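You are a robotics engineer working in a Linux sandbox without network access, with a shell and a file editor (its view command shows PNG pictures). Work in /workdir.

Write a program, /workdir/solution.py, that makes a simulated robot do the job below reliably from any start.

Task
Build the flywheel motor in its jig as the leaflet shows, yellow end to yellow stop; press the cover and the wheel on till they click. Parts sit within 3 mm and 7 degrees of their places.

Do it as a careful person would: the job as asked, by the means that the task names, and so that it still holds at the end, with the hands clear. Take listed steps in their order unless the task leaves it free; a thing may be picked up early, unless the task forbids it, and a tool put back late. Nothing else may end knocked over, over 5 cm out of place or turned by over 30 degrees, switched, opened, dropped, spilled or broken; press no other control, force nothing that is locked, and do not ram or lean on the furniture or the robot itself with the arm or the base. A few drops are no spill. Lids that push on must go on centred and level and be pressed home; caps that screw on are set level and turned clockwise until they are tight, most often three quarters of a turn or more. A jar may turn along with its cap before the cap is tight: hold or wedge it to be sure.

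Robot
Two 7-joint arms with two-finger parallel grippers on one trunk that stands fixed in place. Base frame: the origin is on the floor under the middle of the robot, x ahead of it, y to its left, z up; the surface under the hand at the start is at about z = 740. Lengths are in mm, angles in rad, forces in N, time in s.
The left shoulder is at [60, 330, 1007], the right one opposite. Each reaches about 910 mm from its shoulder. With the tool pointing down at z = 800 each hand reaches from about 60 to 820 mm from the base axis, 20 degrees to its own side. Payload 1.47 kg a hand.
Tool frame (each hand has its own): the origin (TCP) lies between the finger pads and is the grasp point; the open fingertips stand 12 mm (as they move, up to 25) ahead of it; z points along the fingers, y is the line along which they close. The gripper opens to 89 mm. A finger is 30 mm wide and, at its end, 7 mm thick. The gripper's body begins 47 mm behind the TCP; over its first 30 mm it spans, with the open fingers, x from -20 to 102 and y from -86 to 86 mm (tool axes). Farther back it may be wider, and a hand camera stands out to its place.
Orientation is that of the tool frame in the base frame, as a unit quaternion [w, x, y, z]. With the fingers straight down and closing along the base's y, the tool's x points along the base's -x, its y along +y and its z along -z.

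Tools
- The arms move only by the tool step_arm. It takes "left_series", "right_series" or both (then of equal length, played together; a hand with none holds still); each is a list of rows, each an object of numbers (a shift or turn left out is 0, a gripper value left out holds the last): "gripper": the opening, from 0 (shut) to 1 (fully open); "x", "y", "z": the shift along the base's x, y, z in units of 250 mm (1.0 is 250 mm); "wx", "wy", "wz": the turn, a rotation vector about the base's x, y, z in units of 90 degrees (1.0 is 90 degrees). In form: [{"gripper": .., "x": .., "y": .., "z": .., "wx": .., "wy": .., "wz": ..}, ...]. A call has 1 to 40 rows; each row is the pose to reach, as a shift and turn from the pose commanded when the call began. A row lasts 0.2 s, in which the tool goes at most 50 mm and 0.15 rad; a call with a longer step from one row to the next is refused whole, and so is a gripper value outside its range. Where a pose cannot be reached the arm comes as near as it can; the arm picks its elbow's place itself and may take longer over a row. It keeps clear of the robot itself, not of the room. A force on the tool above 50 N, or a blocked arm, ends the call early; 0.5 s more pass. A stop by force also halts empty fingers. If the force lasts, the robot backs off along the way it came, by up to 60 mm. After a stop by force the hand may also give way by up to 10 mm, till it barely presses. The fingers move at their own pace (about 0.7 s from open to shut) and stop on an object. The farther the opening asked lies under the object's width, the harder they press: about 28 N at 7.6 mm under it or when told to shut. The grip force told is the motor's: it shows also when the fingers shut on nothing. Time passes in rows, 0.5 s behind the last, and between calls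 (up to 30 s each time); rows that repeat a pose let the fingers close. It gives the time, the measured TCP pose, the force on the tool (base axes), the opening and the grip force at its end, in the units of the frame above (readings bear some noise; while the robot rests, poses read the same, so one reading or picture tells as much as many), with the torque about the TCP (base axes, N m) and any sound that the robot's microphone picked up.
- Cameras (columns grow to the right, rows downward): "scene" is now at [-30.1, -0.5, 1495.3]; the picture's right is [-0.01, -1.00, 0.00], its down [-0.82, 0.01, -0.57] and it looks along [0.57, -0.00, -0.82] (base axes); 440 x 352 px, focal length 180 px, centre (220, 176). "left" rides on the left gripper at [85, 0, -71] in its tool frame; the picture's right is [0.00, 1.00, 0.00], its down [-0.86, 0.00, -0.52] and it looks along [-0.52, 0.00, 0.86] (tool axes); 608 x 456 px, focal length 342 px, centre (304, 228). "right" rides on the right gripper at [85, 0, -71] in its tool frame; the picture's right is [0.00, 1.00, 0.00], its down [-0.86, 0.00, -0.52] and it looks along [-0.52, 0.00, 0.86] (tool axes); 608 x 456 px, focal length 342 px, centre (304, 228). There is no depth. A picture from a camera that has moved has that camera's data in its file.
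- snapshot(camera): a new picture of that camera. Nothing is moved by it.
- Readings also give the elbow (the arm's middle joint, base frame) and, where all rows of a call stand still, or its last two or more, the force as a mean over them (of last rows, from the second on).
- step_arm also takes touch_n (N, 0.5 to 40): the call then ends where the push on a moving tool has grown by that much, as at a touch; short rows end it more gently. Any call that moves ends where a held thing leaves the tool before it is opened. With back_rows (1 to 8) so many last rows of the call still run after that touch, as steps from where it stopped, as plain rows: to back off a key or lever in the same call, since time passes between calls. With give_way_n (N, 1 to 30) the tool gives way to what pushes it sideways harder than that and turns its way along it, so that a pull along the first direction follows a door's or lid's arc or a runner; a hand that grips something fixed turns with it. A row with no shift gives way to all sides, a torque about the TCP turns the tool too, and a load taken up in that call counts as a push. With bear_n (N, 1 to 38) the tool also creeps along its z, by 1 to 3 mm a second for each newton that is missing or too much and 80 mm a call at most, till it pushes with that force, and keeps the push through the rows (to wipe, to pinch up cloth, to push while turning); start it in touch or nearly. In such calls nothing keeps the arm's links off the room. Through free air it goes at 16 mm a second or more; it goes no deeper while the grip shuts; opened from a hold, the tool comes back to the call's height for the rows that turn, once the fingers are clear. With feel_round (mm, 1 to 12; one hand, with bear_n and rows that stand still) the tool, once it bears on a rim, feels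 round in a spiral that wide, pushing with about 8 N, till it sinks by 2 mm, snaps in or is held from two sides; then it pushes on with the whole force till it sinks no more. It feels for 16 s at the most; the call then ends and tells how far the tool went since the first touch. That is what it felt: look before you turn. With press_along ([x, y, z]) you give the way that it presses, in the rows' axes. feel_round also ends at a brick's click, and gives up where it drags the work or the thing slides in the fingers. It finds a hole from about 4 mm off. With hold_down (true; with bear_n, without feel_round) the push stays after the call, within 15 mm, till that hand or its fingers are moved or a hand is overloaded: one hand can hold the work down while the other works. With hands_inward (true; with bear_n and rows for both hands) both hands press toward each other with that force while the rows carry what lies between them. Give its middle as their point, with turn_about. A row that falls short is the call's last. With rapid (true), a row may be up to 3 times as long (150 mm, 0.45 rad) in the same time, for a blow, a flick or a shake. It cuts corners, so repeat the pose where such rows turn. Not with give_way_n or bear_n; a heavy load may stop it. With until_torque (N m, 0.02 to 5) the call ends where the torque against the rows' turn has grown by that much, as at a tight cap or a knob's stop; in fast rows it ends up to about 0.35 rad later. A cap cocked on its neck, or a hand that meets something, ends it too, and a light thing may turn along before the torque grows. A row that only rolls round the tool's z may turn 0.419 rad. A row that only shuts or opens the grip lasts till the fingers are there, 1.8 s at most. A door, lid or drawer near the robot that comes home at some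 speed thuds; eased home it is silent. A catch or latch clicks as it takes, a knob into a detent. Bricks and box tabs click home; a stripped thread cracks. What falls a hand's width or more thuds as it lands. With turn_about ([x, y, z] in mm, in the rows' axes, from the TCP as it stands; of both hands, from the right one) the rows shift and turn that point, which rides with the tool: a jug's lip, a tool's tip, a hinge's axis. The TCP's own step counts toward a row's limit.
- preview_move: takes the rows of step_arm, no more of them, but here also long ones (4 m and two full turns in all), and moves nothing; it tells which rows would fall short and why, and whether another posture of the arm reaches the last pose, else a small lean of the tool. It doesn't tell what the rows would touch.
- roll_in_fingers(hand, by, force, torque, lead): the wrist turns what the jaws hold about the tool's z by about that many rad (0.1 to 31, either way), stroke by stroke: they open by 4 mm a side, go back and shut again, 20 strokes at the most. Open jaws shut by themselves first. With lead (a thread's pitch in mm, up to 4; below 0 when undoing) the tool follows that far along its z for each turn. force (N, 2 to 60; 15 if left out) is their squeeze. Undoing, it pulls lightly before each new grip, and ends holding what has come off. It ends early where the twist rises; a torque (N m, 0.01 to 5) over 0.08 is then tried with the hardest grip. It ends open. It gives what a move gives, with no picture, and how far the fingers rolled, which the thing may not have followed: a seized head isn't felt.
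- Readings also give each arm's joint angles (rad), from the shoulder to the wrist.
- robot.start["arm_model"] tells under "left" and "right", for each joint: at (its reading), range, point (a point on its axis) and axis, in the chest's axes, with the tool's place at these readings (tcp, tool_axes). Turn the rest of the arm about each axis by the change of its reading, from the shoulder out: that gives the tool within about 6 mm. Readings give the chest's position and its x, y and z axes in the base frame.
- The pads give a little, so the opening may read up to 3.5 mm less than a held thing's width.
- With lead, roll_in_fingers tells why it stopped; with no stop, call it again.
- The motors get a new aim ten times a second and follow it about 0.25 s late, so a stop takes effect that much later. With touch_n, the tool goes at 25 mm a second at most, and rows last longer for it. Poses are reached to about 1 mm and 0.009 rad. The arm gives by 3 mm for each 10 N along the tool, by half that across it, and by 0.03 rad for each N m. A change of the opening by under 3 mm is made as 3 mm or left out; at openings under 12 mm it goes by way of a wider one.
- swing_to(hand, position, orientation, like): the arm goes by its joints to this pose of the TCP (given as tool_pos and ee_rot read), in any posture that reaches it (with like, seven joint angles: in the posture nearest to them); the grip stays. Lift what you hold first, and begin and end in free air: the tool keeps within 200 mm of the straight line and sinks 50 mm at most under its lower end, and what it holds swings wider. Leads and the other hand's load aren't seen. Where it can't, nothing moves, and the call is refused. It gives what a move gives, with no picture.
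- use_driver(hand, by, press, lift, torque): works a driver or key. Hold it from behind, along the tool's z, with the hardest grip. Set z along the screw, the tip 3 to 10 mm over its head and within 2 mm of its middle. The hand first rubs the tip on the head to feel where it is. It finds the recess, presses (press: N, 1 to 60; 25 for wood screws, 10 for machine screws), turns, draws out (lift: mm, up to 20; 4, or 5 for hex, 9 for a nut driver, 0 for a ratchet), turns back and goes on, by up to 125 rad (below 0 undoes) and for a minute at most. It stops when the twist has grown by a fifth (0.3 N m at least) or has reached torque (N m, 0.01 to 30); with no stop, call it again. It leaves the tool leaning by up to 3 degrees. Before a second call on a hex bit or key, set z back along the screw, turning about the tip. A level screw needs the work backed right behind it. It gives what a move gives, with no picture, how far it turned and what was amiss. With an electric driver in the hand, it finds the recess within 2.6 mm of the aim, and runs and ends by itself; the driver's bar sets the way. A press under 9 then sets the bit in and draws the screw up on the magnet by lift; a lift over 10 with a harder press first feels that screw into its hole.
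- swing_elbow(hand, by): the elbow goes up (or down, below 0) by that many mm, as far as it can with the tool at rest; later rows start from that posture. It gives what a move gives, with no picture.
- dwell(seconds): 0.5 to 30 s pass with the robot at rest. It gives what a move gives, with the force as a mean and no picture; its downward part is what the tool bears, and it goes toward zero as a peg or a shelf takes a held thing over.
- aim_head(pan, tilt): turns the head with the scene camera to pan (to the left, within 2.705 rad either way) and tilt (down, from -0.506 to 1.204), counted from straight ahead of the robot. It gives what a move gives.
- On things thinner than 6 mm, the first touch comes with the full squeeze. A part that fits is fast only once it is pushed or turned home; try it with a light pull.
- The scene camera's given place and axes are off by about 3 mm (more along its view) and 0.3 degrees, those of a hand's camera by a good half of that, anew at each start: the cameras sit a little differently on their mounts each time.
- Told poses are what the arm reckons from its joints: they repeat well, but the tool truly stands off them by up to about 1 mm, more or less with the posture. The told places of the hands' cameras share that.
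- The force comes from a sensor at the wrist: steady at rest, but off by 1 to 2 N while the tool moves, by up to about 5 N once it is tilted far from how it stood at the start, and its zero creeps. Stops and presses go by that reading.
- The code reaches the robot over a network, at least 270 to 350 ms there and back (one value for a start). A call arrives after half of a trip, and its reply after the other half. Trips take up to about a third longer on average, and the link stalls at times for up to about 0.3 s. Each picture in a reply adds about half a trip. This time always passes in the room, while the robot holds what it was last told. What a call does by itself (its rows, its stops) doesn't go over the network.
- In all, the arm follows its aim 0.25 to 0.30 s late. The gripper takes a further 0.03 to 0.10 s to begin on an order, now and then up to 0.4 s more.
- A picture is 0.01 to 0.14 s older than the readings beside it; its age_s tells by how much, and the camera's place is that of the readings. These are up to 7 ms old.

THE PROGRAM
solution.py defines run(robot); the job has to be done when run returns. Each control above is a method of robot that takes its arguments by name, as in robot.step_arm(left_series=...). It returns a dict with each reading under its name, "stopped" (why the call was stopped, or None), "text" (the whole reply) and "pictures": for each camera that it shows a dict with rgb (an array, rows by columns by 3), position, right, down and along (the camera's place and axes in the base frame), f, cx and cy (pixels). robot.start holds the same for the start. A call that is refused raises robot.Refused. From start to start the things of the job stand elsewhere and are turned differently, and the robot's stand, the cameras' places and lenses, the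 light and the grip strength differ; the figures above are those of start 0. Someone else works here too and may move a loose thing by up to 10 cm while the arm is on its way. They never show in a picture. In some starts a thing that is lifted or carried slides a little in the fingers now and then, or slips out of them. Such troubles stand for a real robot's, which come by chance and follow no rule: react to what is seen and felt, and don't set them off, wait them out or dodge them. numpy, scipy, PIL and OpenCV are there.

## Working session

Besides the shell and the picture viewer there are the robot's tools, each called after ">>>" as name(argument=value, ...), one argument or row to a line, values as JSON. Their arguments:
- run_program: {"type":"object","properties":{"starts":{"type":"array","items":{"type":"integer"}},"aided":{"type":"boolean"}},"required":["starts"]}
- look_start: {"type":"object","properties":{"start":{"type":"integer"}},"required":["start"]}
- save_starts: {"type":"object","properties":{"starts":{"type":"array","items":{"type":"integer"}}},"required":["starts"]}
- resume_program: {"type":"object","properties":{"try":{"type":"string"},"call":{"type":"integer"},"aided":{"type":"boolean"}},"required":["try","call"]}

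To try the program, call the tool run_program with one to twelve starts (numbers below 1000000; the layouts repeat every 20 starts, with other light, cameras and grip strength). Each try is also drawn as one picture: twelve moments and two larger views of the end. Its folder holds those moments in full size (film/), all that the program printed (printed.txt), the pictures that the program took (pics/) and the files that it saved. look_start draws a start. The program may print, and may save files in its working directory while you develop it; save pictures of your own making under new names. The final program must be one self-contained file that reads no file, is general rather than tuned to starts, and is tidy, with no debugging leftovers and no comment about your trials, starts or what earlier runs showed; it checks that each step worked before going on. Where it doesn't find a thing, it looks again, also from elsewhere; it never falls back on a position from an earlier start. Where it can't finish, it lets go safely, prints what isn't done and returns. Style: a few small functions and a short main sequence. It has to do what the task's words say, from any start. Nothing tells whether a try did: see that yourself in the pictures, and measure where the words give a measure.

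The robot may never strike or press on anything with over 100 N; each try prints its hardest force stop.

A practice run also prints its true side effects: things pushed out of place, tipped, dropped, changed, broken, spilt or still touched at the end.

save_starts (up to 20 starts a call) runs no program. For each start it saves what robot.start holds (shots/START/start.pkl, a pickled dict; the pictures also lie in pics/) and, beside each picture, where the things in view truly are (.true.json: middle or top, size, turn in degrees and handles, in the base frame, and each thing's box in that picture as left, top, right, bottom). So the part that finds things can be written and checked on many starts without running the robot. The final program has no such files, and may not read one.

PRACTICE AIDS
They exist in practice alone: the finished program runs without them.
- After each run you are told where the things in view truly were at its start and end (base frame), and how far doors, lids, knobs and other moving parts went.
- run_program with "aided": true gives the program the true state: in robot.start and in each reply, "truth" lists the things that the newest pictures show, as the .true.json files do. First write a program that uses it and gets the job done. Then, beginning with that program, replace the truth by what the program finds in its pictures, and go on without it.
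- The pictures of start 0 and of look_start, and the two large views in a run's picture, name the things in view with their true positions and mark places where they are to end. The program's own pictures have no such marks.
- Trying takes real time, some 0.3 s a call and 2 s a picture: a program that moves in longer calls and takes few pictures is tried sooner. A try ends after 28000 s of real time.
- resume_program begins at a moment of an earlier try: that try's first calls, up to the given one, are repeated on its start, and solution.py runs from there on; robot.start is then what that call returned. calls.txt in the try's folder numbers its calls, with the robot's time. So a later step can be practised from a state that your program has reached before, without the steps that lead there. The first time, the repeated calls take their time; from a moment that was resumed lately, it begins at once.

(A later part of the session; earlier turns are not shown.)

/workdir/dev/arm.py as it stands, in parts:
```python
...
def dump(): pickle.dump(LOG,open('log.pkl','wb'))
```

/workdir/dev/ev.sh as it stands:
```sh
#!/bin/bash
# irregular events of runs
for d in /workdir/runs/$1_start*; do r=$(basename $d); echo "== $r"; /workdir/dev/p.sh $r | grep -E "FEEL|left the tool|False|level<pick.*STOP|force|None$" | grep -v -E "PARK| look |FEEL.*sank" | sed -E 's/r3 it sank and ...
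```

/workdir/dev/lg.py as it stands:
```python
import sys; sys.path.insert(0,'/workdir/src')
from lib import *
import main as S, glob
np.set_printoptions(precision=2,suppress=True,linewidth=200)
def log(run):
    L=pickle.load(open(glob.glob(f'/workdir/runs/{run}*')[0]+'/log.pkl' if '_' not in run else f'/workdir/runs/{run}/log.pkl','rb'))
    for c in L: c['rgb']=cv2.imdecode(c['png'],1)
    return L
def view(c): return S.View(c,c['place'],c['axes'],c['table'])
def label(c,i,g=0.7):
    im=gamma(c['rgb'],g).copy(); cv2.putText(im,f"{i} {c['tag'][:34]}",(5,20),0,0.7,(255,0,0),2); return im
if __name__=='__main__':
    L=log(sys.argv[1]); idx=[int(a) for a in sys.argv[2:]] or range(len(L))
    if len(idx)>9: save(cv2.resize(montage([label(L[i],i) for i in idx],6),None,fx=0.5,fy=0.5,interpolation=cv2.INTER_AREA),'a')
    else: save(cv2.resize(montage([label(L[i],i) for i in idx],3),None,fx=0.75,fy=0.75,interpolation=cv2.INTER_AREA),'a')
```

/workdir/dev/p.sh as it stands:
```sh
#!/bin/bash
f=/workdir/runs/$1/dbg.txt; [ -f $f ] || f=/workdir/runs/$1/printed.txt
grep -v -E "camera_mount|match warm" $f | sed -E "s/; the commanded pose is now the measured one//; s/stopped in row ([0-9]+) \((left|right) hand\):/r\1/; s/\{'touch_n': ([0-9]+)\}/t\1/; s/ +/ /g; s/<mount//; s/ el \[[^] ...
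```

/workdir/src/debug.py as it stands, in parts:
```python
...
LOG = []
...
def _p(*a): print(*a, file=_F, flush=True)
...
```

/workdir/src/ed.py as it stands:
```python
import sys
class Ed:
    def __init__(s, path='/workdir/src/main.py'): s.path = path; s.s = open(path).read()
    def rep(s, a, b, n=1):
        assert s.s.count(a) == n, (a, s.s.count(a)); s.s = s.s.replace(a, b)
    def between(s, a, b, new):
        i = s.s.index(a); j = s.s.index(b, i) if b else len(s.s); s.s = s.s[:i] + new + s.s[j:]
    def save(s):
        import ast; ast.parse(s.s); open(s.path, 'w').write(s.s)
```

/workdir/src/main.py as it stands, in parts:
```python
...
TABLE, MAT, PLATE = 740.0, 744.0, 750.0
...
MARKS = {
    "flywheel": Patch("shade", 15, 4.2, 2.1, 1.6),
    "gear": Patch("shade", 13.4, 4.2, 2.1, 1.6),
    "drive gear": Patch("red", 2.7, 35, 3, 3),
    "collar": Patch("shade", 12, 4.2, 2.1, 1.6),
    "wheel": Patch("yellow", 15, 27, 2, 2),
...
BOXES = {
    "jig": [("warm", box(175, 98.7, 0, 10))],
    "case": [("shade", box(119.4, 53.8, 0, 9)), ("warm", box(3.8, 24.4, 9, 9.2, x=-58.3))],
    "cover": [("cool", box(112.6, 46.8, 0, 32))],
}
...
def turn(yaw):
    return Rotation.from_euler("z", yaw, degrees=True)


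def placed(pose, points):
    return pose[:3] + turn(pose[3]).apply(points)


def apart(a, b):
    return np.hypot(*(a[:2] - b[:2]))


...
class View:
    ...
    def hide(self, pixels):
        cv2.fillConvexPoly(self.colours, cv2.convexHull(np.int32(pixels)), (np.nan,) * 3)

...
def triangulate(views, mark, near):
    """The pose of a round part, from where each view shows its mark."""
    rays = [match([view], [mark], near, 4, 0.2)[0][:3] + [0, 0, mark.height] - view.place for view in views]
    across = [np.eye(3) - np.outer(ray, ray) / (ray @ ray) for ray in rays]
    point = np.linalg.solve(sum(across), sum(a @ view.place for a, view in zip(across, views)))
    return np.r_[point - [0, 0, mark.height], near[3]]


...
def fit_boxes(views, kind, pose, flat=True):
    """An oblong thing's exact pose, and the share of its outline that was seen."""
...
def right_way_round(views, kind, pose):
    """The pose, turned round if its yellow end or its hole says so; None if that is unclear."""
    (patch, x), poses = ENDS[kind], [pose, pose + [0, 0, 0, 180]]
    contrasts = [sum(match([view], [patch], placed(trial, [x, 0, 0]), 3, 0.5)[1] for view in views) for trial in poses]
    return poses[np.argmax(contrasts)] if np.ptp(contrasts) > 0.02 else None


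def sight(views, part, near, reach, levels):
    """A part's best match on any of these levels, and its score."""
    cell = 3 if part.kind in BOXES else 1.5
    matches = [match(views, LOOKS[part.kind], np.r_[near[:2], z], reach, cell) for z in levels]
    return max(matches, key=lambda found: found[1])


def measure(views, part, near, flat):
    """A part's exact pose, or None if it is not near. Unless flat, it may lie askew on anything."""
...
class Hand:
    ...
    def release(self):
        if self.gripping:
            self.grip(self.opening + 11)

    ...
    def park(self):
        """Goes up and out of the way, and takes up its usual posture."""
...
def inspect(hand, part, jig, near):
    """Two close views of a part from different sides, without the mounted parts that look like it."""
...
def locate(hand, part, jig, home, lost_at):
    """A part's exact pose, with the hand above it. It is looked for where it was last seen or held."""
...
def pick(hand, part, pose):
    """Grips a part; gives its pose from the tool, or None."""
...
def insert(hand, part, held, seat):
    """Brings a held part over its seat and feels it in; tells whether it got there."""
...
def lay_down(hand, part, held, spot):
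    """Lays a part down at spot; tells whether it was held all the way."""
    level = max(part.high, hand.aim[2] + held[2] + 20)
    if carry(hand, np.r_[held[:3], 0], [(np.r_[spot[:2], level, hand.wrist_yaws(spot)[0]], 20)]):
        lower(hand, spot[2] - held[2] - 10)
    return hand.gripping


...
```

```bash
cd /workdir/dev; cat > t51.py <<'E'
import sys; sys.path.insert(0,'/workdir/src')
from lg import *
import time
P={p.name:p for p in S.PARTS}
D=pickle.load(open('boxviews.pkl','rb'))
def load(cs):
    vs=[]
    for c in cs:
        c=dict(c,rgb=cv2.imdecode(c['png'],1)); v=view(c); v.hide(S.FINGER_PIXELS); v.hide([608,0]+S.FINGER_PIXELS*[-1,1]); vs.append(v)
    return vs
def err(p,t):
    if p is None: return None
    return np.r_[S.turn(-t['yaw']).apply(np.r_[p[:2]-t['centre'][:2],0])[:2],(p[3]-t['yaw']+180)%360-180]
if __name__=='__main__':
    res=[]
    for r,a,name,t,cs in D:
        vs=load(cs); part=P[name]; near=np.r_[cs[0]['tool'][:2],740,0]
        off=S.apart(np.array(t['centre']),near)
        pose,score=S.sight(vs,part,near,30,[740.])
        true=np.r_[t['centre'][:2],740,t['yaw']]
        pt,st=S.fit_boxes(vs,name,true)
        fits=[S.fit_boxes(vs,name,np.r_[S.placed(pose,[x,0,0]),pose[3]+w]) for w in (0,180) for x in (0,-12,12)]
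        res.append((r,a,name,off,score,err(pose,t),st,err(pt,t),[(err(p,t),s) for p,s in fits]))
    pickle.dump(res,open('t51.pkl','wb'))
E
time python3 t51.py; cat > t52.py <<'E'
import pickle,numpy as np
np.set_printoptions(precision=1,suppress=True,linewidth=200)
R=pickle.load(open('t51.pkl','rb'))
for name in 'case','cover':
    X=[x for x in R if x[2]==name and x[3]<20]
    print(name,len(X),'score',np.round(np.percentile([x[4] for x in X],[0,1,5,25,50])*100),'true share',np.round(np.percentile([x[6] for x in X],[0,1,5,25,50])*100),'rough err',np.percentile([abs(x[5][0]) for x in X],[50,90,99,100]))
    for x in X:
        b=max(x[8],key=lambda f:f[1]); f=x[8][0]
        if abs(f[0][0])>1.5 or abs(b[0][0])>1.5 or x[4]<0.5 or abs(b[0][2])>10:
            print(' ',x[0],x[1],'score %.2f'%x[4],x[5],'true %.2f'%x[6],'first',f[0],'%.2f'%f[1],'best',b[0],'%.2f'%b[1])
    for x in R:
        if x[2]==name and x[3]>=20: print('  far',x[0],x[1],round(x[3]),'score %.2f'%x[4],x[5],[(round(e[0]),round(s,2)) for e,s in x[8]])
E
python3 t52.py | cut -c1-200 | head -90
```

```text
case 187 score [45. 49. 53. 64. 70.] true share [47. 50. 54. 62. 69.] rough err [ 1.3  3.2 11.6 12.7]
  023_start10 4 score 0.70 [1.5 1.4 1. ] true 0.64 first [0.6 0.7 0. ] 0.64 best [   0.8    0.7 -179.9] 0.66
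  023_start14 4 score 0.77 [1.1 0.5 1. ] true 0.56 first [ 1.9 -0.2  0.2] 0.56 best [   2.    -0.2 -179.8] 0.58
  023_start2 4 score 0.67 [-0.7 -0.5 -1. ] true 0.64 first [-0.1 -0.2  0.2] 0.65 best [   1.8   -1.1 -179.7] 0.71
  024_start0 14 score 0.71 [ 2.  -0.5  0. ] true 0.74 first [-0.3 -0.5  0.5] 0.74 best [  -0.1   -0.5 -179.5] 0.77
  024_start4 14 score 0.73 [  -0.5   -0.3 -180. ] true 0.50 first [  0.1   0.1 180. ] 0.48 best [ -3.6  -0.1 180. ] 0.53
  024_start5 12 score 0.63 [   3.9   -2.1 -180. ] true 0.60 first [  1.9   0.2 179.8] 0.50 best [ 1.3  0.1 -0.3] 0.62
  024_start5 24 score 0.73 [   2.9    0.5 -180. ] true 0.68 first [  1.6   0.2 180. ] 0.57 best [ 1.5  0.2 -0. ] 0.69
  024_start7 4 score 0.76 [2.1 0.6 2. ] true 0.74 first [-0.1 -0.5 -0.1] 0.74 best [  0.1  -0.5 179.9] 0.76
  024_start9 4 score 0.61 [ 0.4  1.1 -1. ] true 0.67 first [-0.2  0.5 -0.1] 0.67 best [  0.1   0.5 180. ] 0.68
  025_start121 4 score 0.75 [2.3 0.9 2. ] true 0.70 first [-0.5 -0.2 -0. ] 0.70 best [ -0.3  -0.2 180. ] 0.76
  025_start123 4 score 0.72 [ 1.1  0.3 -1. ] true 0.67 first [-0.9  0.2 -0.3] 0.66 best [ -0.7   0.3 179.6] 0.68
  025_start130 4 score 0.76 [ 1.9 -0.4  1. ] true 0.67 first [ 0.3 -0.3  0. ] 0.67 best [   0.5   -0.4 -180. ] 0.67
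  025_start131 4 score 0.77 [ 1.3  0.9 -1. ] true 0.55 first [ 1.8 -0.3 -0. ] 0.54 best [  1.9  -0.3 180. ] 0.58
  026_start134 4 score 0.75 [1.5 0.4 1. ] true 0.62 first [ 2.  -0.1  0.1] 0.62 best [ 2.  -0.1  0.1] 0.62
  026_start147 4 score 0.76 [1.5 0.8 2. ] true 0.63 first [-0.1 -0.2 -0.1] 0.64 best [ -0.   -0.2 179.9] 0.65
  026_start148 8 score 0.58 [-0.5  0.9  3. ] true 0.54 first [-1.1 -0.1 -0.4] 0.54 best [ -1.   -0.1 179.6] 0.57
  027_start154 4 score 0.73 [1.3 0.5 1. ] true 0.50 first [1.5 0.7 0.2] 0.49 best [-2.8 -0.5  0.3] 0.50
  027_start154 12 score 0.76 [1.5 1.2 1. ] true 0.58 first [1.8 0.6 0.1] 0.59 best [1.8 0.6 0.1] 0.59
  027_start157 8 score 0.59 [   0.9   -0.8 -180. ] true 0.60 first [  1.6   0.1 179.7] 0.57 best [ 0.6 -1.4 -0.3] 0.60
  027_start157 24 score 0.63 [  1.6   0.6 179. ] true 0.54 first [  1.8   0.6 179.8] 0.55 best [  1.8   0.6 179.8] 0.55
  027_start159 16 score 0.53 [   2.4   -2.4 -173. ] true 0.58 first [  1.3  -0.9 179.5] 0.54 best [ -1.9  -0.8 179.5] 0.61
  027_start159 20 score 0.50 [   2.8   -1.6 -173. ] true 0.62 first [  1.2  -0.8 179.6] 0.62 best [  1.2  -0.8 179.6] 0.62
  027_start159 24 score 0.51 [   3.4   -1.7 -173. ] true 0.64 first [  1.2  -0.9 179.7] 0.63 best [ -2.   -0.8 179.6] 0.64
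  027_start159 28 score 0.51 [   1.6   -1.7 -173. ] true 0.59 first [  1.1  -0.8 179.6] 0.59 best [-2.2 -0.8 -0.5] 0.61
  027_start159 32 score 0.50 [   2.    -2.7 -173. ] true 0.63 first [  1.1  -0.9 179.5] 0.62 best [ -2.1  -0.9 179.5] 0.64
  028_start161 8 score 0.79 [ 2.3 -1.1  0. ] true 0.56 first [-0.2 -0.8 -0.1] 0.57 best [  0.   -0.6 179.8] 0.60
  029_start180 20 score 0.77 [ -0.3   1.3 179. ] true 0.74 first [ -2.   -0.2 179.5] 0.46 best [-0.2  0.8 -0.4] 0.74
  029_start181 8 score 0.71 [-0.   0.1  1. ] true 0.74 first [-0.2  0.1 -0.5] 0.74 best [ -0.2   0.2 179.5] 0.77
  029_start181 12 score 0.77 [0.8 0.2 2. ] true 0.70 first [-0.9 -0.5 -0.1] 0.71 best [ -0.7  -0.5 179.9] 0.76
  030_start203 4 score 0.78 [ 1.5  1.2 -1. ] true 0.64 first [-0.2  1.4 -0.5] 0.64 best [  0.    1.3 179.5] 0.67
  031_start213 6 score 0.73 [ -0.5  -2.6 179. ] true 0.71 first [  -1.    -0.7 -179.3] 0.71 best [  -1.    -0.7 -179.3] 0.71
  031_start214 4 score 0.74 [1.3 0.8 1. ] true 0.55 first [ 1.8 -0.2  0.2] 0.55 best [ 1.8 -0.2  0.2] 0.55
  031_start216 4 score 0.71 [ 3.  -0.2  1. ] true 0.58 first [ 0.2 -0.3 -0. ] 0.58 best [  0.7  -0.3 179.9] 0.63
  031_start216 8 score 0.68 [2.5 0.7 1. ] true 0.59 first [ 0.5 -0.4 -0.2] 0.59 best [  0.9  -0.2 179.8] 0.64
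  031_start216 12 score 0.75 [ 3.  -0.4  1. ] true 0.62 first [ 0.3  0.1 -0. ] 0.62 best [  0.7   0.2 179.9] 0.67
  031_start216 16 score 0.66 [ 2.1 -0.9 -1. ] true 0.57 first [ 0.5 -0.5 -0.4] 0.56 best [  0.5  -0.5 179.5] 0.60
  031_start216 20 score 0.57 [-0.2  3.2  6. ] true 0.56 first [0.4 0.1 0.2] 0.57 best [   0.5    0.1 -179.8] 0.62
  031_start219 4 score 0.76 [ 1.4  0.6 -3. ] true 0.64 first [-0.2 -0.4 -0.4] 0.63 best [  0.2  -0.4 179.6] 0.67
  031_start219 8 score 0.73 [ 1.4  0.5 -2. ] true 0.51 first [ 0.4 -0.3  0.4] 0.50 best [   0.6   -0.3 -179.6] 0.56
  031_start219 12 score 0.76 [ 1.4  1.7 -2. ] true 0.63 first [-0.3 -0.2  0.5] 0.63 best [   0.    -0.2 -179.4] 0.64
  031_start230 4 score 0.64 [-0.1  1.4  1. ] true 0.64 first [-0.6  0.   0.2] 0.64 best [  -0.4    0.  -179.8] 0.71
  032_start250 3 score 0.70 [ 1.3 -0.5  1. ] true 0.59 first [ 0.  -0.5  0.2] 0.59 best [   0.1   -0.5 -179.8] 0.62
  032_start250 8 score 0.64 [0.4 0.  1. ] true 0.58 first [-0.2 -0.4  0.2] 0.56 best [  -0.1   -0.4 -179.8] 0.64
  032_start270 3 score 0.59 [0.6 1.9 6. ] true 0.57 first [ 0.9 -0.2  0.1] 0.57 best [   0.9   -0.2 -179.9] 0.58
  032_start270 12 score 0.56 [-1.1  1.9  6. ] true 0.62 first [ 0.8 -0.4  0.2] 0.60 best [   1.    -0.3 -179.8] 0.67
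  032_start280 12 score 0.56 [  12.7   -1.2 -180. ] true 0.82 first [  13.7   -0.4 -179.6] 0.44 best [ 0.7 -0.5  0.5] 0.82
  032_start280 24 score 0.45 [  10.7   -5.3 -180. ] true 0.75 first [  10.9   -0.4 -179.6] 0.40 best [ 0.2 -0.3  0.5] 0.71
  032_start280 28 score 0.58 [  10.2   -0.6 -180. ] true 0.79 first [  10.5   -0.4 -179.5] 0.46 best [ 0.2 -0.5  0.4] 0.79
  032_start280 40 score 0.55 [  11.6   -2.1 -180. ] true 0.76 first [ 12.   -0.3 179.9] 0.41 best [ 0.  -0.4 -0.1] 0.76
  032_start280 52 score 0.59 [  10.9   -0.7 -180. ] true 0.79 first [ 13.1   0.2 179.7] 0.41 best [ 0.7  0.3 -0.3] 0.79
  032_start280 64 score 0.52 [   9.8   -1.9 -179. ] true 0.75 first [  10.5    0.5 -179.5] 0.46 best [0.2 0.4 0.5] 0.75
  032_start280 76 score 0.60 [   8.7   -0.8 -179. ] true 0.79 first [   7.2   -0.5 -179.5] 0.47 best [ 0.3 -0.5  0.5] 0.79
  032_start280 88 score 0.54 [   9.4   -1.8 -179. ] true 0.80 first [  10.3   -0.2 -179.5] 0.42 best [ 0.6 -0.2  0.5] 0.81
  032_start280 100 score 0.53 [   7.1   -0.4 -179. ] true 0.79 first [   7.9   -0.5 -179.6] 0.41 best [-0.1 -0.4  0.4] 0.79
  032_start290 3 score 0.73 [1.2 0.7 1. ] true 0.62 first [0.4 0.3 0.1] 0.61 best [   0.5    0.3 -179.9] 0.64
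  032_start290 8 score 0.78 [ 1.4 -0.   1. ] true 0.69 first [0.3 0.1 0.1] 0.70 best [   0.4    0.1 -180. ] 0.71
  032_start300 18 score 0.54 [ 12.   -1.5 179. ] true 0.76 first [ 12.5   0.2 179.6] 0.47 best [ 0.4  0.3 -0.4] 0.76
  032_start300 30 score 0.60 [  9.5  -1.1 179. ] true 0.84 first [ 12.8  -0.5 179.8] 0.48 best [ 0.1 -0.5 -0.2] 0.84
  032_start300 42 score 0.63 [  9.5   0.4 179. ] true 0.74 first [  14.2    0.3 -179.9] 0.49 best [0.9 0.2 0.2] 0.74
  032_start300 46 score 0.61 [ 10.7  -0.6 179. ] true 0.79 first [  14.6    0.1 -179.8] 0.46 best [0.7 0.1 0.2] 0.78
  032_start300 50 score 0.49 [ -8.1  -0.6 179. ] true 0.58 first [ -1.1   0.4 180. ] 0.64 best [ -1.1   0.4 180. ] 0.66
  far 029_start183 8 69 score 0.39 [41.9  0.4  3. ] [(45, np.float64(0.26)), (29, np.float64(0.24)), (50, np.float64(0.28)), (42, np.float64(0.29)), (28, np.float64(0.27)), (50, np.float64(0.27))]
  far 030_start200 6 96 score 0.08 [-53.4  41.5 112. ] [(-54, np.float64(0.26)), (-49, np.float64(0.27)), (-56, np.float64(0.26)), (-54, np.float64(0.25)), (-51, np.float64(0.23)), (-58, np.float64(0.
  far 030_start202 4 66 score 0.30 [34.2 28.  92. ] [(33, np.float64(0.33)), (35, np.float64(0.26)), (31, np.float64(0.28)), (34, np.float64(0.39)), (35, np.float64(0.27)), (31, np.float64(0.39))]
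  far 030_start211 4 85 score 0.04 [ 36.5  46.2 108. ] [(33, np.float64(0.29)), (38, np.float64(0.23)), (31, np.float64(0.24)), (32, np.float64(0.25)), (38, np.float64(0.23)), (30, np.float64(0.25))]
  far 031_start220 6 87 score 0.21 [ 60.2 -12.  169. ] [(59, np.float64(0.25)), (72, np.float64(0.23)), (48, np.float64(0.24)), (58, np.float64(0.27)), (74, np.float64(0.29)), (50, np.float64(0.25))]
  far 032_start260 8 93 score 0.11 [-54.1  39.9 115. ] [(-57, np.float64(0.25)), (-54, np.float64(0.23)), (-61, np.float64(0.26)), (-55, np.float64(0.27)), (-53, np.float64(0.25)), (-60, np.float64(0.
  far 032_start280 8 94 score 0.11 [-56.9  40.6 120. ] [(-62, np.float64(0.26)), (-56, np.float64(0.24)), (-65, np.float64(0.25)), (-63, np.float64(0.25)), (-53, np.float64(0.26)), (-64, np.float64(0.
cover 135 score [75. 75. 77. 79. 81.] true share [48. 50. 53. 63. 71.] rough err [0.7 1.6 2.8 2.9]
  023_start14 39 score 0.80 [  1.2   0.9 179. ] true 0.71 first [  0.2   0.3 179.9] 0.74 best [  0.2   0.3 179.9] 0.74
  023_start2 39 score 0.79 [  -0.7   -0.3 -179. ] true 0.77 first [ -0.3   0.4 179.7] 0.77 best [ -0.3   0.4 179.7] 0.77
  024_start1 134 score 0.80 [  0.3  -1.6 177. ] true 0.71 first [ -0.   -0.6 179.7] 0.71 best [ -0.   -0.6 179.7] 0.71
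  024_start1 138 score 0.79 [  0.9  -1.1 177. ] true 0.73 first [ -0.   -0.1 179.4] 0.69 best [ -0.   -0.1 179.4] 0.69
  024_start1 142 score 0.79 [  1.   -0.6 178. ] true 0.76 first [   0.3   -0.2 -179.6] 0.65 best [   0.3   -0.2 -179.6] 0.65
  024_start1 146 score 0.80 [  1.1  -1.1 177. ] true 0.74 first [  0.1  -0.1 179.5] 0.74 best [  0.1  -0.1 179.5] 0.74
  024_start1 150 score 0.80 [  1.   -1.6 177. ] true 0.74 first [ -0.2  -0.5 179.6] 0.73 best [ -0.2  -0.5 179.6] 0.73
  024_start1 154 score 0.80 [  1.7  -1.6 177. ] true 0.71 first [  0.7  -0.3 179.7] 0.63 best [  0.7  -0.3 179.7] 0.63
  024_start1 158 score 0.80 [  1.4  -1.1 177. ] true 0.77 first [  0.6  -0.3 179.7] 0.71 best [  0.6  -0.3 179.7] 0.71
  024_start4 138 score 0.83 [   0.1    1.8 -179. ] true 0.78 first [   0.1    0.5 -179.9] 0.80 best [   0.1    0.5 -179.9] 0.80
  024_start4 142 score 0.82 [ -0.5   0.1 179. ] true 0.71 first [  0.    0.2 179.9] 0.71 best [  0.    0.2 179.9] 0.71
  024_start4 146 score 0.84 [   0.9    0.2 -180. ] true 0.61 first [   0.1    0.6 -179.6] 0.61 best [   0.1    0.6 -179.6] 0.61
  025_start122 41 score 0.79 [   0.4   -1.5 -179. ] true 0.75 first [  0.3  -0.6 179.8] 0.74 best [  0.3  -0.6 179.8] 0.74
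  025_start124 43 score 0.84 [   0.5   -0.6 -179. ] true 0.79 first [  -0.3   -0.9 -179.6] 0.79 best [  -0.3   -0.9 -179.6] 0.79
  026_start134 39 score 0.81 [  1.9   0.6 179. ] true 0.71 first [  0.4  -0.1 179.8] 0.71 best [  0.4  -0.1 179.8] 0.71
  026_start138 41 score 0.75 [  1.6  -2.  179. ] true 0.51 first [ -0.   -0.5 180. ] 0.48 best [  -0.4   -0.6 -180. ] 0.49
  027_start152 105 score 0.82 [ -0.8  -1.2 178. ] true 0.84 first [   0.2    0.2 -179.5] 0.84 best [   0.2    0.2 -179.5] 0.84
  027_start154 115 score 0.77 [  -0.2    0.9 -176. ] true 0.80 first [  0.1  -0.3 180. ] 0.72 best [  0.1  -0.3 180. ] 0.72
  027_start154 119 score 0.77 [ -1.1  -4.1 178. ] true 0.57 first [  -1.1   -0.1 -179.5] 0.51 best [  -1.1   -0.1 -179.5] 0.51
  027_start154 123 score 0.77 [  1.    1.3 179. ] true 0.83 first [  -0.    -0.2 -179.9] 0.83 best [  -0.    -0.2 -179.9] 0.83
real	3m54.518s
user	3m53.836s
sys	0m1.696s
```

```bash
cd /workdir/src; python3 - <<'E'
from ed import Ed
e=Ed()
e.rep('''def apart(a, b):''','''def shifted(pose, by):
    return np.r_[placed(pose, by), pose[3]]


def apart(a, b):''')
e.between('def measure(','# ---------------------------------------------------------------- moving','''def measure(views, part, near, reach, flat):
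    """A part's exact pose, or None if it is not within reach. Unless flat, it may lie askew on anything."""
    pose, score = sight(views, part, near, reach, [part.rest] if flat else TABLE + np.arange(0, 52, 5))
    if score < 0.45:
        return None
    if part.kind not in BOXES:
        return triangulate(views, MARKS[part.kind], triangulate(views, MARKS[part.kind], pose))
    # A shadow at one end draws the match along the part, so its outline is also tried to either side.
    poses, shares = zip(*(fit_boxes(views, part.kind, shifted(pose, [x, 0, 0]), flat) for x in (0, -12, 12)))
    pose = poses[np.argmax(np.add(shares, [0.1, 0, 0]))]
    if flat:
        pose = right_way_round(views, part.kind, pose)
    return None if pose is None else fit_boxes(views, part.kind, pose, flat)[0]


''')
e.rep('''        pose = measure(inspect(hand, part, jig, near + [0, 0, 0, twist]), part, near, flat)
''','''        views = inspect(hand, part, jig, near + [0, 0, 0, twist])
        pose = measure(views, part, near, 70 if near is lost_at else 30, flat)
''')
e.rep('''    return np.r_[placed(jig, np.add(part.seat, [0, 0, PLATE - TABLE])), jig[3]]''','''    return shifted(jig, np.add(part.seat, [0, 0, PLATE - TABLE]))''')
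e.save()
E
cd ../dev; cat > t53.py <<'E'
from t51 import *
res=[]
for r,a,name,t,cs in D:
    vs=load(cs); part=P[name]; near=np.r_[cs[0]['tool'][:2],740,0]
    off=S.apart(np.array(t['centre']),near)
    p=S.measure(vs,part,near,30,True); e=err(p,t)
    if e is None or abs(e[:2]).max()>1.5 or abs(e[2])>1.5: print(r,a,name,round(off),e)
    else: res.append(e)
print(len(res),np.std(res,0))
E
time python3 t53.py
```

```text
023_start14 4 case 1 [ 1.91 -0.23  0.22]
024_start5 24 case 1 [ 1.51  0.17 -0.03]
025_start131 4 case 3 [ 1.83 -0.26 -0.04]
026_start134 4 case 4 [ 2.   -0.1   0.14]
026_start148 8 case 2 [-1.52 -0.48 -0.36]
027_start154 12 case 0 [1.81 0.6  0.1 ]
029_start183 8 case 69 None
030_start200 6 case 96 None
030_start202 4 case 66 None
030_start203 47 cover 2 [-1.57  0.37 -0.11]
030_start211 4 case 85 None
031_start214 4 case 2 [ 1.84 -0.23  0.16]
031_start220 6 case 87 None
032_start228 47 cover 95 None
032_start249 45 cover 94 None
032_start260 8 case 93 None
032_start280 8 case 94 None
032_start280 12 case 3 [13.03 -0.39  0.35]
032_start280 24 case 4 None
032_start280 52 case 3 [12.99  0.2  -0.29]
032_start300 30 case 2 [12.85 -0.51 -0.19]
032_start300 46 case 3 [  14.23    0.09 -179.78]
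311 [0.53 0.44 0.29]
real	3m36.600s
user	3m36.131s
sys	0m2.885s
```

```bash
cd /workdir/src; python3 - <<'E'
from ed import Ed
e=Ed()
e.between('    # A shadow at one end','    if flat:\n        pose = right_way','''    # A shadow at one end draws the match along the part, so the outline is also fitted from either side.
    starts = [shifted(pose, [x, 0, 0]) + [0, 0, 0, yaw] for x, yaw in product((0, -12, 12), (0, 180))]
    fits = [fit_boxes(views, part.kind, start, flat) for start in starts]
    pose = next(pose for pose, share in fits if share > max(share for _, share in fits) - 0.1)
''')
e.save()
E
cd ../dev; time python3 t53.py
```

```text
023_start14 4 case 1 [ 1.91 -0.23  0.22]
024_start5 24 case 1 [ 1.51  0.17 -0.03]
025_start131 4 case 3 [ 1.83 -0.26 -0.04]
026_start134 4 case 4 [ 2.   -0.1   0.14]
026_start148 8 case 2 [-1.52 -0.48 -0.36]
027_start154 12 case 0 [1.81 0.6  0.1 ]
029_start183 8 case 69 None
030_start200 6 case 96 None
030_start202 4 case 66 None
030_start203 47 cover 2 [-1.57  0.37 -0.11]
030_start211 4 case 85 None
031_start214 4 case 2 [ 1.84 -0.23  0.16]
031_start220 6 case 87 None
032_start228 47 cover 95 None
032_start249 45 cover 94 None
032_start260 8 case 93 None
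032_start280 8 case 94 None
032_start280 24 case 4 None
315 [0.53 0.44 0.29]
real	4m18.271s
user	4m15.937s
sys	0m4.810s
```

```bash
cd /workdir; python3 - <<'E'
import pickle,glob
L=pickle.load(open('runs/031_start220/log.pkl','rb'))
seen={}
for c in L[:20]:
    for t in c['truth']: seen.setdefault(t['name'],t)
for n,t in seen.items(): print({k:v for k,v in t.items() if k not in('box','handles')})
E
cat dev/drop.py | head -30
```

```text
{'name': 'motor case', 'centre': [421.0, -2.0, 755.0], 'size': [120.0, 54.0, 31.0], 'yaw': -55.0, 'tilt': 0, 'foot_top_z': [740.0, 771.0]}
{'name': 'flywheel', 'centre': [492.0, -183.0, 751.0], 'size': [37.0, 37.0, 15.0], 'yaw': -59.0, 'tilt': 0, 'foot_top_z': [744.0, 759.0]}
{'name': 'double gear', 'centre': [525.0, -233.0, 750.0], 'size': [33.0, 33.0, 13.0], 'yaw': -19.0, 'tilt': 0, 'foot_top_z': [744.0, 757.0]}
{'name': 'drive gear', 'centre': [553.0, -286.0, 757.0], 'size': [33.0, 33.0, 26.0], 'yaw': 61.0, 'tilt': 0, 'foot_top_z': [744.0, 770.0]}
{'name': 'collar', 'centre': [462.0, -267.0, 750.0], 'size': [13.0, 13.0, 12.0], 'yaw': -59.0, 'tilt': 0, 'foot_top_z': [744.0, 756.0]}
{'name': 'motor cover', 'centre': [534.0, 202.0, 756.0], 'size': [113.0, 47.0, 32.0], 'yaw': 123.0, 'tilt': 0, 'foot_top_z': [740.0, 772.0]}
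{'name': 'road wheel', 'centre': [494.0, -317.0, 751.0], 'size': [47.0, 47.0, 15.0], 'yaw': -59.0, 'tilt': 0, 'foot_top_z': [744.0, 759.0]}
{'name': 'gear tray', 'centre': [495.0, -251.0, 748.0], 'size': [220.0, 190.0, 16.0], 'yaw': -59.0, 'tilt': 0, 'foot_top_z': [740.0, 756.0]}
{'name': 'leaflet', 'centre': [854.0, -25.0, 873.0], 'size': [420.0, 193.0, 265.0], 'yaw': -108.0, 'tilt': 0, 'foot_top_z': [740.0, 1005.0]}

# ======== practice only: lets each part go on its way, to exercise the recovery
_D = dict(left=None, gone=0.0)
class _Dropper:
    def __init__(self, robot): self._r = robot
    def __getattr__(self, k): return getattr(self._r, k)
    def step_arm(self, **k):
        key = next(x for x in k if x.endswith('series')); rows = k[key]
        if _D['left'] is None or not _D.get('armed'): return self._r.step_arm(**k)
        xy = np.array([[0, 0]] + [[r.get('x', 0), r.get('y', 0)] for r in rows]) * 250
        cum = np.cumsum(np.linalg.norm(np.diff(xy, axis=0), axis=1))
        if cum[-1] < _D['left']:
            _D['left'] -= cum[-1]; return self._r.step_arm(**k)
        i = int(np.argmax(cum >= _D['left'])); _D['left'] = None
        k[key] = rows[:i] + [dict(r, gripper=min(1, (_D['width'] + 8) / 89)) for r in (rows + rows[-1:] * 2)[i:i + 2]]
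        self._r.step_arm(**k)
        r = self._r.step_arm(**{key: [{'gripper': 0.0}]})
        r['stopped'] = 'the held thing left the tool (forced)'
        return r
_insert1, _mount1 = insert, mount
def insert(hand, part, held, seat):
    if part.name in DROP and part.name not in _D:
        _D[part.name] = 1; _D['width'] = part.width
        total = np.linalg.norm(np.diff([hand.place[:2]] + [p[:2] for p, _ in approach(part, hand.place, seat)], axis=0), axis=1).sum()
        _D['left'] = _rng.uniform(*SPAN) * total if SPAN[1] <= 1 else max(total - _rng.uniform(*SPAN), 1)
    _D['armed'] = True
    try: return _insert1(hand, part, held, seat)
    finally: _D['armed'] = False
def mount(hand, part, jig, home):
    try:
```

```bash
cd /workdir; sed -n '30,$p' dev/drop.py; cat > dev/shift.py <<'E'

# ======== practice only: the robot itself first moves each part by 50-100 mm to a tight free place
_mount1, _search1, _run1 = mount, search, run
_FAKE, _THINGS = [], []
_NAME = {'case': 'motor case', 'cover': 'motor cover', 'first gear': 'double gear', 'second gear': 'double gear', 'wheel': 'road wheel'}
_rng = np.random.default_rng()
def search(hand, part, jig, near, flat):
    return _FAKE.pop() if _FAKE else _search1(hand, part, jig, near, flat)
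def _outline(c, size, yaw):
    if size[0] == size[1]:
        a = np.linspace(0, 2 * np.pi, 24); p = np.c_[np.cos(a), np.sin(a), 0 * a] * size[0] / 2
    else:
        s = np.linspace(-0.5, 0.5, 25); o = 0 * s
        p = np.concatenate([np.c_[s, o + k, o] for k in (-.5, .5)] + [np.c_[o + k, s, o] for k in (-.5, .5)]) * [size[0], size[1], 0]
    return (turn(yaw).apply(p) + [c[0], c[1], 0])[:, :2]
def _gap(pts, t):
    q = turn(-t['yaw']).apply(np.c_[pts - t['centre'][:2], 0 * pts[:, 0]])[:, :2]
    if t['size'][0] == t['size'][1]: return np.hypot(*q.T).min() - t['size'][0] / 2
    d = abs(q) - np.array(t['size'][:2]) / 2
    return (np.hypot(*np.maximum(d, 0).T) + np.minimum(d.max(1), 0)).min()
def _note():
    for c in LOG:
        for t in c['truth'] or []:
            if not any(u['name'] == t['name'] and (t['name'] != 'double gear' or apart(np.array(u['first']), np.array(t['centre'])) < 20 or sum(v['name'] == 'double gear' for v in _THINGS) == 2) for u in _THINGS):
                _THINGS.append(dict(t, first=t['centre']))
def mount(hand, part, jig, home):
    pose = locate(hand, part, jig, home, None); _note()
    me = min((t for t in _THINGS if t['name'] == _NAME.get(part.name, part.name)), key=lambda t: apart(np.array(t['centre']), pose))
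    tray = next(t for t in _THINGS if t['name'] == 'gear tray')
    others = [t for t in _THINGS if t is not me and not t.get('gone') and (t is not tray or part.kind in BOXES)] + [dict(centre=jig[:3], size=[175, 99], yaw=jig[3])]
    options = []
    for _ in range(3000):
        a, d = _rng.uniform(0, 2 * np.pi), _rng.uniform(40, 100)
        spot = pose + [d * np.cos(a), d * np.sin(a), 0, _rng.uniform(-14, 14)]
        pts = _outline(spot, me['size'], spot[3]); gaps = [_gap(pts, t) for t in others]
        if part.kind in BOXES: gaps.append(pts[:, 0].min() - (jig[0] - 215) + 5)
        else: gaps.append((np.array(tray['size'][:2]) / 2 - abs(turn(-tray['yaw']).apply(np.c_[pts - tray['centre'][:2], 0 * pts[:, 0]])[:, :2])).min() - 10)
        if min(gaps) > 13 and np.linalg.norm(spot[:2] - hand.shoulder) < 700: options.append((min(gaps), spot))
        if len(options) == 6: break
    held = pick(hand, part, pose)
    if options and held is not None:
        gap, spot = min(options, key=lambda o: o[0])
        lay_down(hand, part, held, spot); hand.release(); hand.park()
        _p('SHIFTED', part.name, spot, 'gap', round(gap))
        _FAKE.append(pose)
    hand.release(); me['gone'] = True
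    return _mount1(hand, part, jig, home)
def run(robot):
    _THINGS.extend(dict(t, first=t['centre']) for t in robot.start['truth'])
    _run1(robot)
E
cat src/main.py src/debug.py dev/shift.py > solution.py
```

```text
    try:
        _mount1(hand, part, jig, home); _p('RESULT', part.name, 'ok')
    except Trouble as t:
        _p('RESULT', part.name, 'FAILED', t)
        if part.name in ('case', 'flywheel'): raise
    if part.name == DROP[-1]: raise Trouble('end of practice')
_run1 = run
def run(robot):
    global _rng
    _rng = np.random.default_rng(int(abs(robot.start['left_tool_pos'][0]) * 10) + SEED)
    _run1(_Dropper(robot))
```

>>> run_program(
  starts=[320,321,322,323,324,325,326,327],
  aided=true,
)

```text
start 320: the program ran to its end; ended at 1101 s after 530 calls; force stops 0; side effects: none; picture: runs/033_start320/film.png
truly, at the start (base frame, mm): motor case middle [421.0, -2.0, 755.0], turned -55.0 degrees; flywheel middle [491.0, -183.0, 751.0], turned -59.0 degrees; double gear middle [525.0, -233.0, 750.0], turned -19.0 degrees; double gear middle [435.0, -220.0, 750.0], turned 21.0 degrees; drive gear middle [553.0, -286.0, 757.0], turned 61.0 degrees; collar middle [462.0, -268.0, 750.0], turned -59.0 degrees; motor cover middle [534.0, 201.0, 756.0], turned 123.0 degrees; road wheel middle [494.0, -317.0, 751.0], turned -59.0 degrees; gear tray middle [495.0, -251.0, 748.0], turned -59.0 degrees
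truly, at the end (base frame, mm): motor case middle [550.0, 10.0, 765.0], turned -90.0 degrees; motor cover middle [550.0, 10.0, 769.0], turned -90.0 degrees; road wheel middle [550.0, -25.0, 794.0], turned -67.0 degrees; gear tray middle [495.0, -251.0, 748.0], turned -58.0 degrees

start 321: the program ran to its end; ended at 946 s after 456 calls; force stops 0; side effects: none; picture: runs/033_start321/film.png
truly, at the start (base frame, mm): motor case middle [573.0, 144.0, 755.0], turned 103.0 degrees; flywheel middle [584.0, -246.0, 751.0], turned -94.0 degrees; double gear middle [581.0, -306.0, 750.0], turned -54.0 degrees; double gear middle [516.0, -243.0, 750.0], turned -14.0 degrees; drive gear middle [573.0, -366.0, 757.0], turned 26.0 degrees; collar middle [511.0, -298.0, 750.0], turned -94.0 degrees; motor cover middle [540.0, 279.0, 756.0], turned 8.0 degrees; road wheel middle [507.0, -356.0, 751.0], turned -94.0 degrees; gear tray middle [546.0, -303.0, 748.0], turned -94.0 degrees
truly, at the end (base frame, mm): motor case middle [550.0, -40.0, 765.0], turned -90.0 degrees; flywheel middle [550.0, -6.0, 761.0], turned -95.0 degrees; double gear middle [554.0, -29.0, 767.0], turned -55.0 degrees; double gear middle [549.0, -52.0, 772.0], turned -19.0 degrees; drive gear middle [550.0, -75.0, 784.0], turned 31.0 degrees; motor cover middle [550.0, -40.0, 769.0], turned -90.0 degrees; road wheel middle [550.0, -75.0, 794.0], turned -96.0 degrees

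start 322: the program ran to its end; ended at 1139 s after 525 calls; force stops 0; side effects: none; picture: runs/033_start322/film.png
truly, at the start (base frame, mm): motor case middle [579.0, 129.0, 755.0], turned 26.0 degrees; flywheel middle [440.0, -279.0, 751.0], turned -71.0 degrees; double gear middle [461.0, -335.0, 750.0], turned -31.0 degrees; double gear middle [376.0, -303.0, 750.0], turned 9.0 degrees; drive gear middle [477.0, -393.0, 757.0], turned 49.0 degrees; collar middle [393.0, -355.0, 750.0], turned -71.0 degrees; motor cover middle [400.0, 77.0, 756.0], turned -21.0 degrees; road wheel middle [413.0, -411.0, 751.0], turned -71.0 degrees; gear tray middle [428.0, -346.0, 748.0], turned -71.0 degrees; leaflet middle [761.0, -206.0, 873.0], turned -104.0 degrees
truly, at the end (base frame, mm): motor case middle [500.0, -90.0, 765.0], turned -90.0 degrees; flywheel middle [500.0, -56.0, 761.0], turned -70.0 degrees; double gear middle [499.0, -101.0, 772.0], turned -27.0 degrees; double gear middle [503.0, -79.0, 767.0], turned 9.0 degrees; motor cover middle [500.0, -90.0, 769.0], turned -90.0 degrees; road wheel middle [501.0, -124.0, 794.0], turned -79.0 degrees; gear tray middle [428.0, -346.0, 748.0], turned -71.0 degrees

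start 323: the program ran to its end; ended at 979 s after 461 calls; force stops 0; side effects: none; picture: runs/033_start323/film.png
truly, at the start (base frame, mm): motor case middle [540.0, 305.0, 755.0], turned 156.0 degrees; flywheel middle [606.0, -159.0, 751.0], turned -109.0 degrees; double gear middle [589.0, -217.0, 750.0], turned -69.0 degrees; double gear middle [541.0, -139.0, 750.0], turned -29.0 degrees; drive gear middle [567.0, -273.0, 757.0], turned 11.0 degrees; collar middle [523.0, -191.0, 750.0], turned -109.0 degrees; motor cover middle [513.0, 154.0, 756.0], turned 64.0 degrees; road wheel middle [505.0, -247.0, 751.0], turned -109.0 degrees; gear tray middle [556.0, -206.0, 748.0], turned -109.0 degrees
truly, at the end (base frame, mm): motor case middle [600.0, 10.0, 765.0], turned -90.0 degrees; flywheel middle [600.0, 44.0, 761.0], turned -110.0 degrees; double gear middle [604.0, 21.0, 767.0], turned -76.0 degrees; double gear middle [599.0, -1.0, 772.0], turned -25.0 degrees; drive gear middle [601.0, -24.0, 784.0], turned -2.0 degrees; motor cover middle [600.0, 10.0, 769.0], turned -90.0 degrees; road wheel middle [601.0, -24.0, 794.0], turned -119.0 degrees

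start 324: the program ran to its end; ended at 944 s after 454 calls; force stops 0; side effects: none; picture: runs/033_start324/film.png
truly, at the start (base frame, mm): motor case middle [594.0, 216.0, 755.0], turned -1.0 degrees; flywheel middle [672.0, -216.0, 751.0], turned -125.0 degrees; double gear middle [639.0, -266.0, 750.0], turned -85.0 degrees; double gear middle [615.0, -178.0, 750.0], turned -45.0 degrees; drive gear middle [602.0, -313.0, 757.0], turned -5.0 degrees; collar middle [583.0, -223.0, 750.0], turned -125.0 degrees; motor cover middle [475.0, 318.0, 756.0], turned -151.0 degrees; road wheel middle [549.0, -271.0, 751.0], turned -125.0 degrees; gear tray middle [610.0, -246.0, 748.0], turned -125.0 degrees
truly, at the end (base frame, mm): motor case middle [601.0, 10.0, 765.0], turned -90.0 degrees; double gear middle [604.0, 21.0, 767.0], turned -75.0 degrees; double gear middle [599.0, -2.0, 772.0], turned -32.0 degrees; drive gear middle [601.0, -24.0, 784.0], turned -8.0 degrees; motor cover middle [601.0, 10.0, 769.0], turned -90.0 degrees; road wheel middle [601.0, -24.0, 794.0], turned -128.0 degrees

start 325: the program ran to its end; ended at 974 s after 464 calls; force stops 0; side effects: none; picture: runs/033_start325/film.png
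truly, at the start (base frame, mm): motor case middle [584.0, 415.0, 755.0], turned -34.0 degrees; flywheel middle [598.0, -64.0, 751.0], turned -95.0 degrees; double gear middle [594.0, -124.0, 750.0], turned -55.0 degrees; double gear middle [530.0, -59.0, 750.0], turned -15.0 degrees; drive gear middle [586.0, -183.0, 757.0], turned 25.0 degrees; collar middle [524.0, -114.0, 750.0], turned -95.0 degrees; motor cover middle [429.0, 248.0, 756.0], turned 143.0 degrees; road wheel middle [519.0, -173.0, 751.0], turned -95.0 degrees; gear tray middle [559.0, -120.0, 748.0], turned -95.0 degrees
truly, at the end (base frame, mm): motor case middle [551.0, 110.0, 765.0], turned -90.0 degrees; motor cover middle [551.0, 110.0, 769.0], turned -90.0 degrees; road wheel middle [551.0, 75.0, 794.0], turned -82.0 degrees

start 326: the program ran to its end; ended at 993 s after 472 calls; force stops 0; side effects: none; picture: runs/033_start326/film.png
truly, at the start (base frame, mm): motor case middle [556.0, 304.0, 755.0], turned 171.0 degrees; flywheel middle [549.0, -180.0, 751.0], turned -87.0 degrees; double gear middle [554.0, -239.0, 750.0], turned -47.0 degrees; double gear middle [481.0, -185.0, 750.0], turned -7.0 degrees; drive gear middle [555.0, -300.0, 757.0], turned 33.0 degrees; collar middle [483.0, -240.0, 750.0], turned -87.0 degrees; motor cover middle [407.0, 92.0, 756.0], turned 116.0 degrees; road wheel middle [488.0, -299.0, 751.0], turned -87.0 degrees; gear tray middle [520.0, -241.0, 748.0], turned -87.0 degrees; leaflet middle [793.0, 37.0, 873.0], turned -80.0 degrees; blue cub middle [519.0, -600.0, 762.0], turned -90.0 degrees
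truly, at the end (base frame, mm): motor case middle [550.0, 61.0, 765.0], turned -90.0 degrees; flywheel middle [551.0, 94.0, 761.0], turned -87.0 degrees; double gear middle [549.0, 49.0, 772.0], turned -38.0 degrees; double gear middle [553.0, 71.0, 767.0], turned -8.0 degrees; drive gear middle [551.0, 26.0, 784.0], turned 32.0 degrees; motor cover middle [550.0, 61.0, 769.0], turned -90.0 degrees; road wheel middle [551.0, 26.0, 794.0], turned -83.0 degrees

start 327: the program ran to its end; ended at 1173 s after 553 calls; force stops 0; side effects: none; picture: runs/033_start327/film.png
truly, at the start (base frame, mm): motor case middle [572.0, 229.0, 755.0], turned 103.0 degrees; flywheel middle [555.0, -205.0, 751.0], turned -98.0 degrees; double gear middle [549.0, -264.0, 750.0], turned -58.0 degrees; double gear middle [487.0, -197.0, 750.0], turned -18.0 degrees; drive gear middle [538.0, -323.0, 757.0], turned 22.0 degrees; collar middle [479.0, -252.0, 750.0], turned -98.0 degrees; motor cover middle [359.0, 198.0, 756.0], turned 109.0 degrees; road wheel middle [472.0, -310.0, 751.0], turned -98.0 degrees; gear tray middle [514.0, -259.0, 748.0], turned -98.0 degrees; leaflet middle [773.0, 11.0, 873.0], turned -99.0 degrees
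truly, at the end (base frame, mm): motor case middle [500.0, 10.0, 765.0], turned -90.0 degrees; motor cover middle [500.0, 10.0, 769.0], turned -90.0 degrees; road wheel middle [501.0, -24.0, 794.0], turned -104.0 degrees; gear tray middle [515.0, -259.0, 748.0], turned -98.0 degrees
```

```bash
cd /workdir; grep -c SHIFTED runs/033_*/dbg.txt | tr '\n' ' '; dev/ev.sh 033 | grep -v -E "^ measure [a-z ]+ None$" | cut -c1-140; for d in runs/033_*; do grep -E "^ +measure.*None" $d/dbg.txt | awk '{printf "%s ", $2}'; echo; done
```

```text
runs/033_start320/dbg.txt:7 runs/033_start321/dbg.txt:7 runs/033_start322/dbg.txt:7 runs/033_start323/dbg.txt:7 runs/033_start324/dbg.txt:7 runs/033_start325/dbg.txt:7 runs/033_start326/dbg.txt:7 runs/033_start327/dbg.txt:7 == 033_start320
 125 l case:carry<insert to [550.2 9.1 803.5] yaw 90.1 err [-42.8 -2.8 5.6] op 0.0/22 STOP r8 the held thing left the tool 
 insert case False
 lay_down case False
 126 l case:level<travel<inspect to [507.4 6.3 850. ] yaw 90.2 err [-1. 2.3 -4.9] op 0.0/23 STOP r3 the held thing left the tool 
 225 FEEL at [550.3 9. 782.8] [4.5, -0.7, 0.0] 11.2 r3 the held thing left the tool; the commanded pose is now the [: [-0.1, 0.0, 3.8]']
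 insert case False
== 033_start321
== 033_start322
 816 FEEL at [493.7 -87.7 809.2] [2.3, 3.2, 5.1] 47.3 [: [-4.9, -0.5, 0.1]']
 caught False
 insert cover False
 882 l cover:carry<insert to [401.9 -89.6 806.5] yaw 90.2 err [-0.4 -0.1 0.7] op 20.7/3 STOP r8 the held thing left the tool ['hardest press
 insert cover False
 lay_down cover False
== 033_start323
== 033_start324
== 033_start325
== 033_start326
== 033_start327
 120 l case:carry<insert to [398. 10.3 803.7] yaw 269.8 err [-0.4 -0.2 -0.1] op 31.3/2 STOP r8 the held thing left the tool 
 insert case False
 lay_down case False
 447 r first gear:carry<insert<moun to [422.3 21.7 811. ] yaw -89.8 err [-0.3 -0.2 -0.1] op 0.0/22 STOP r8 the held thing left the tool 
 insert first gear False
 lay_down first gear False
case first second drive collar cover wheel 
case first second drive collar cover wheel 
case first second drive collar wheel 
case first second drive collar cover wheel 
first second drive collar cover wheel 
case first second drive collar cover wheel 
case first second drive drive collar cover wheel 
case case first second drive collar cover wheel 
```

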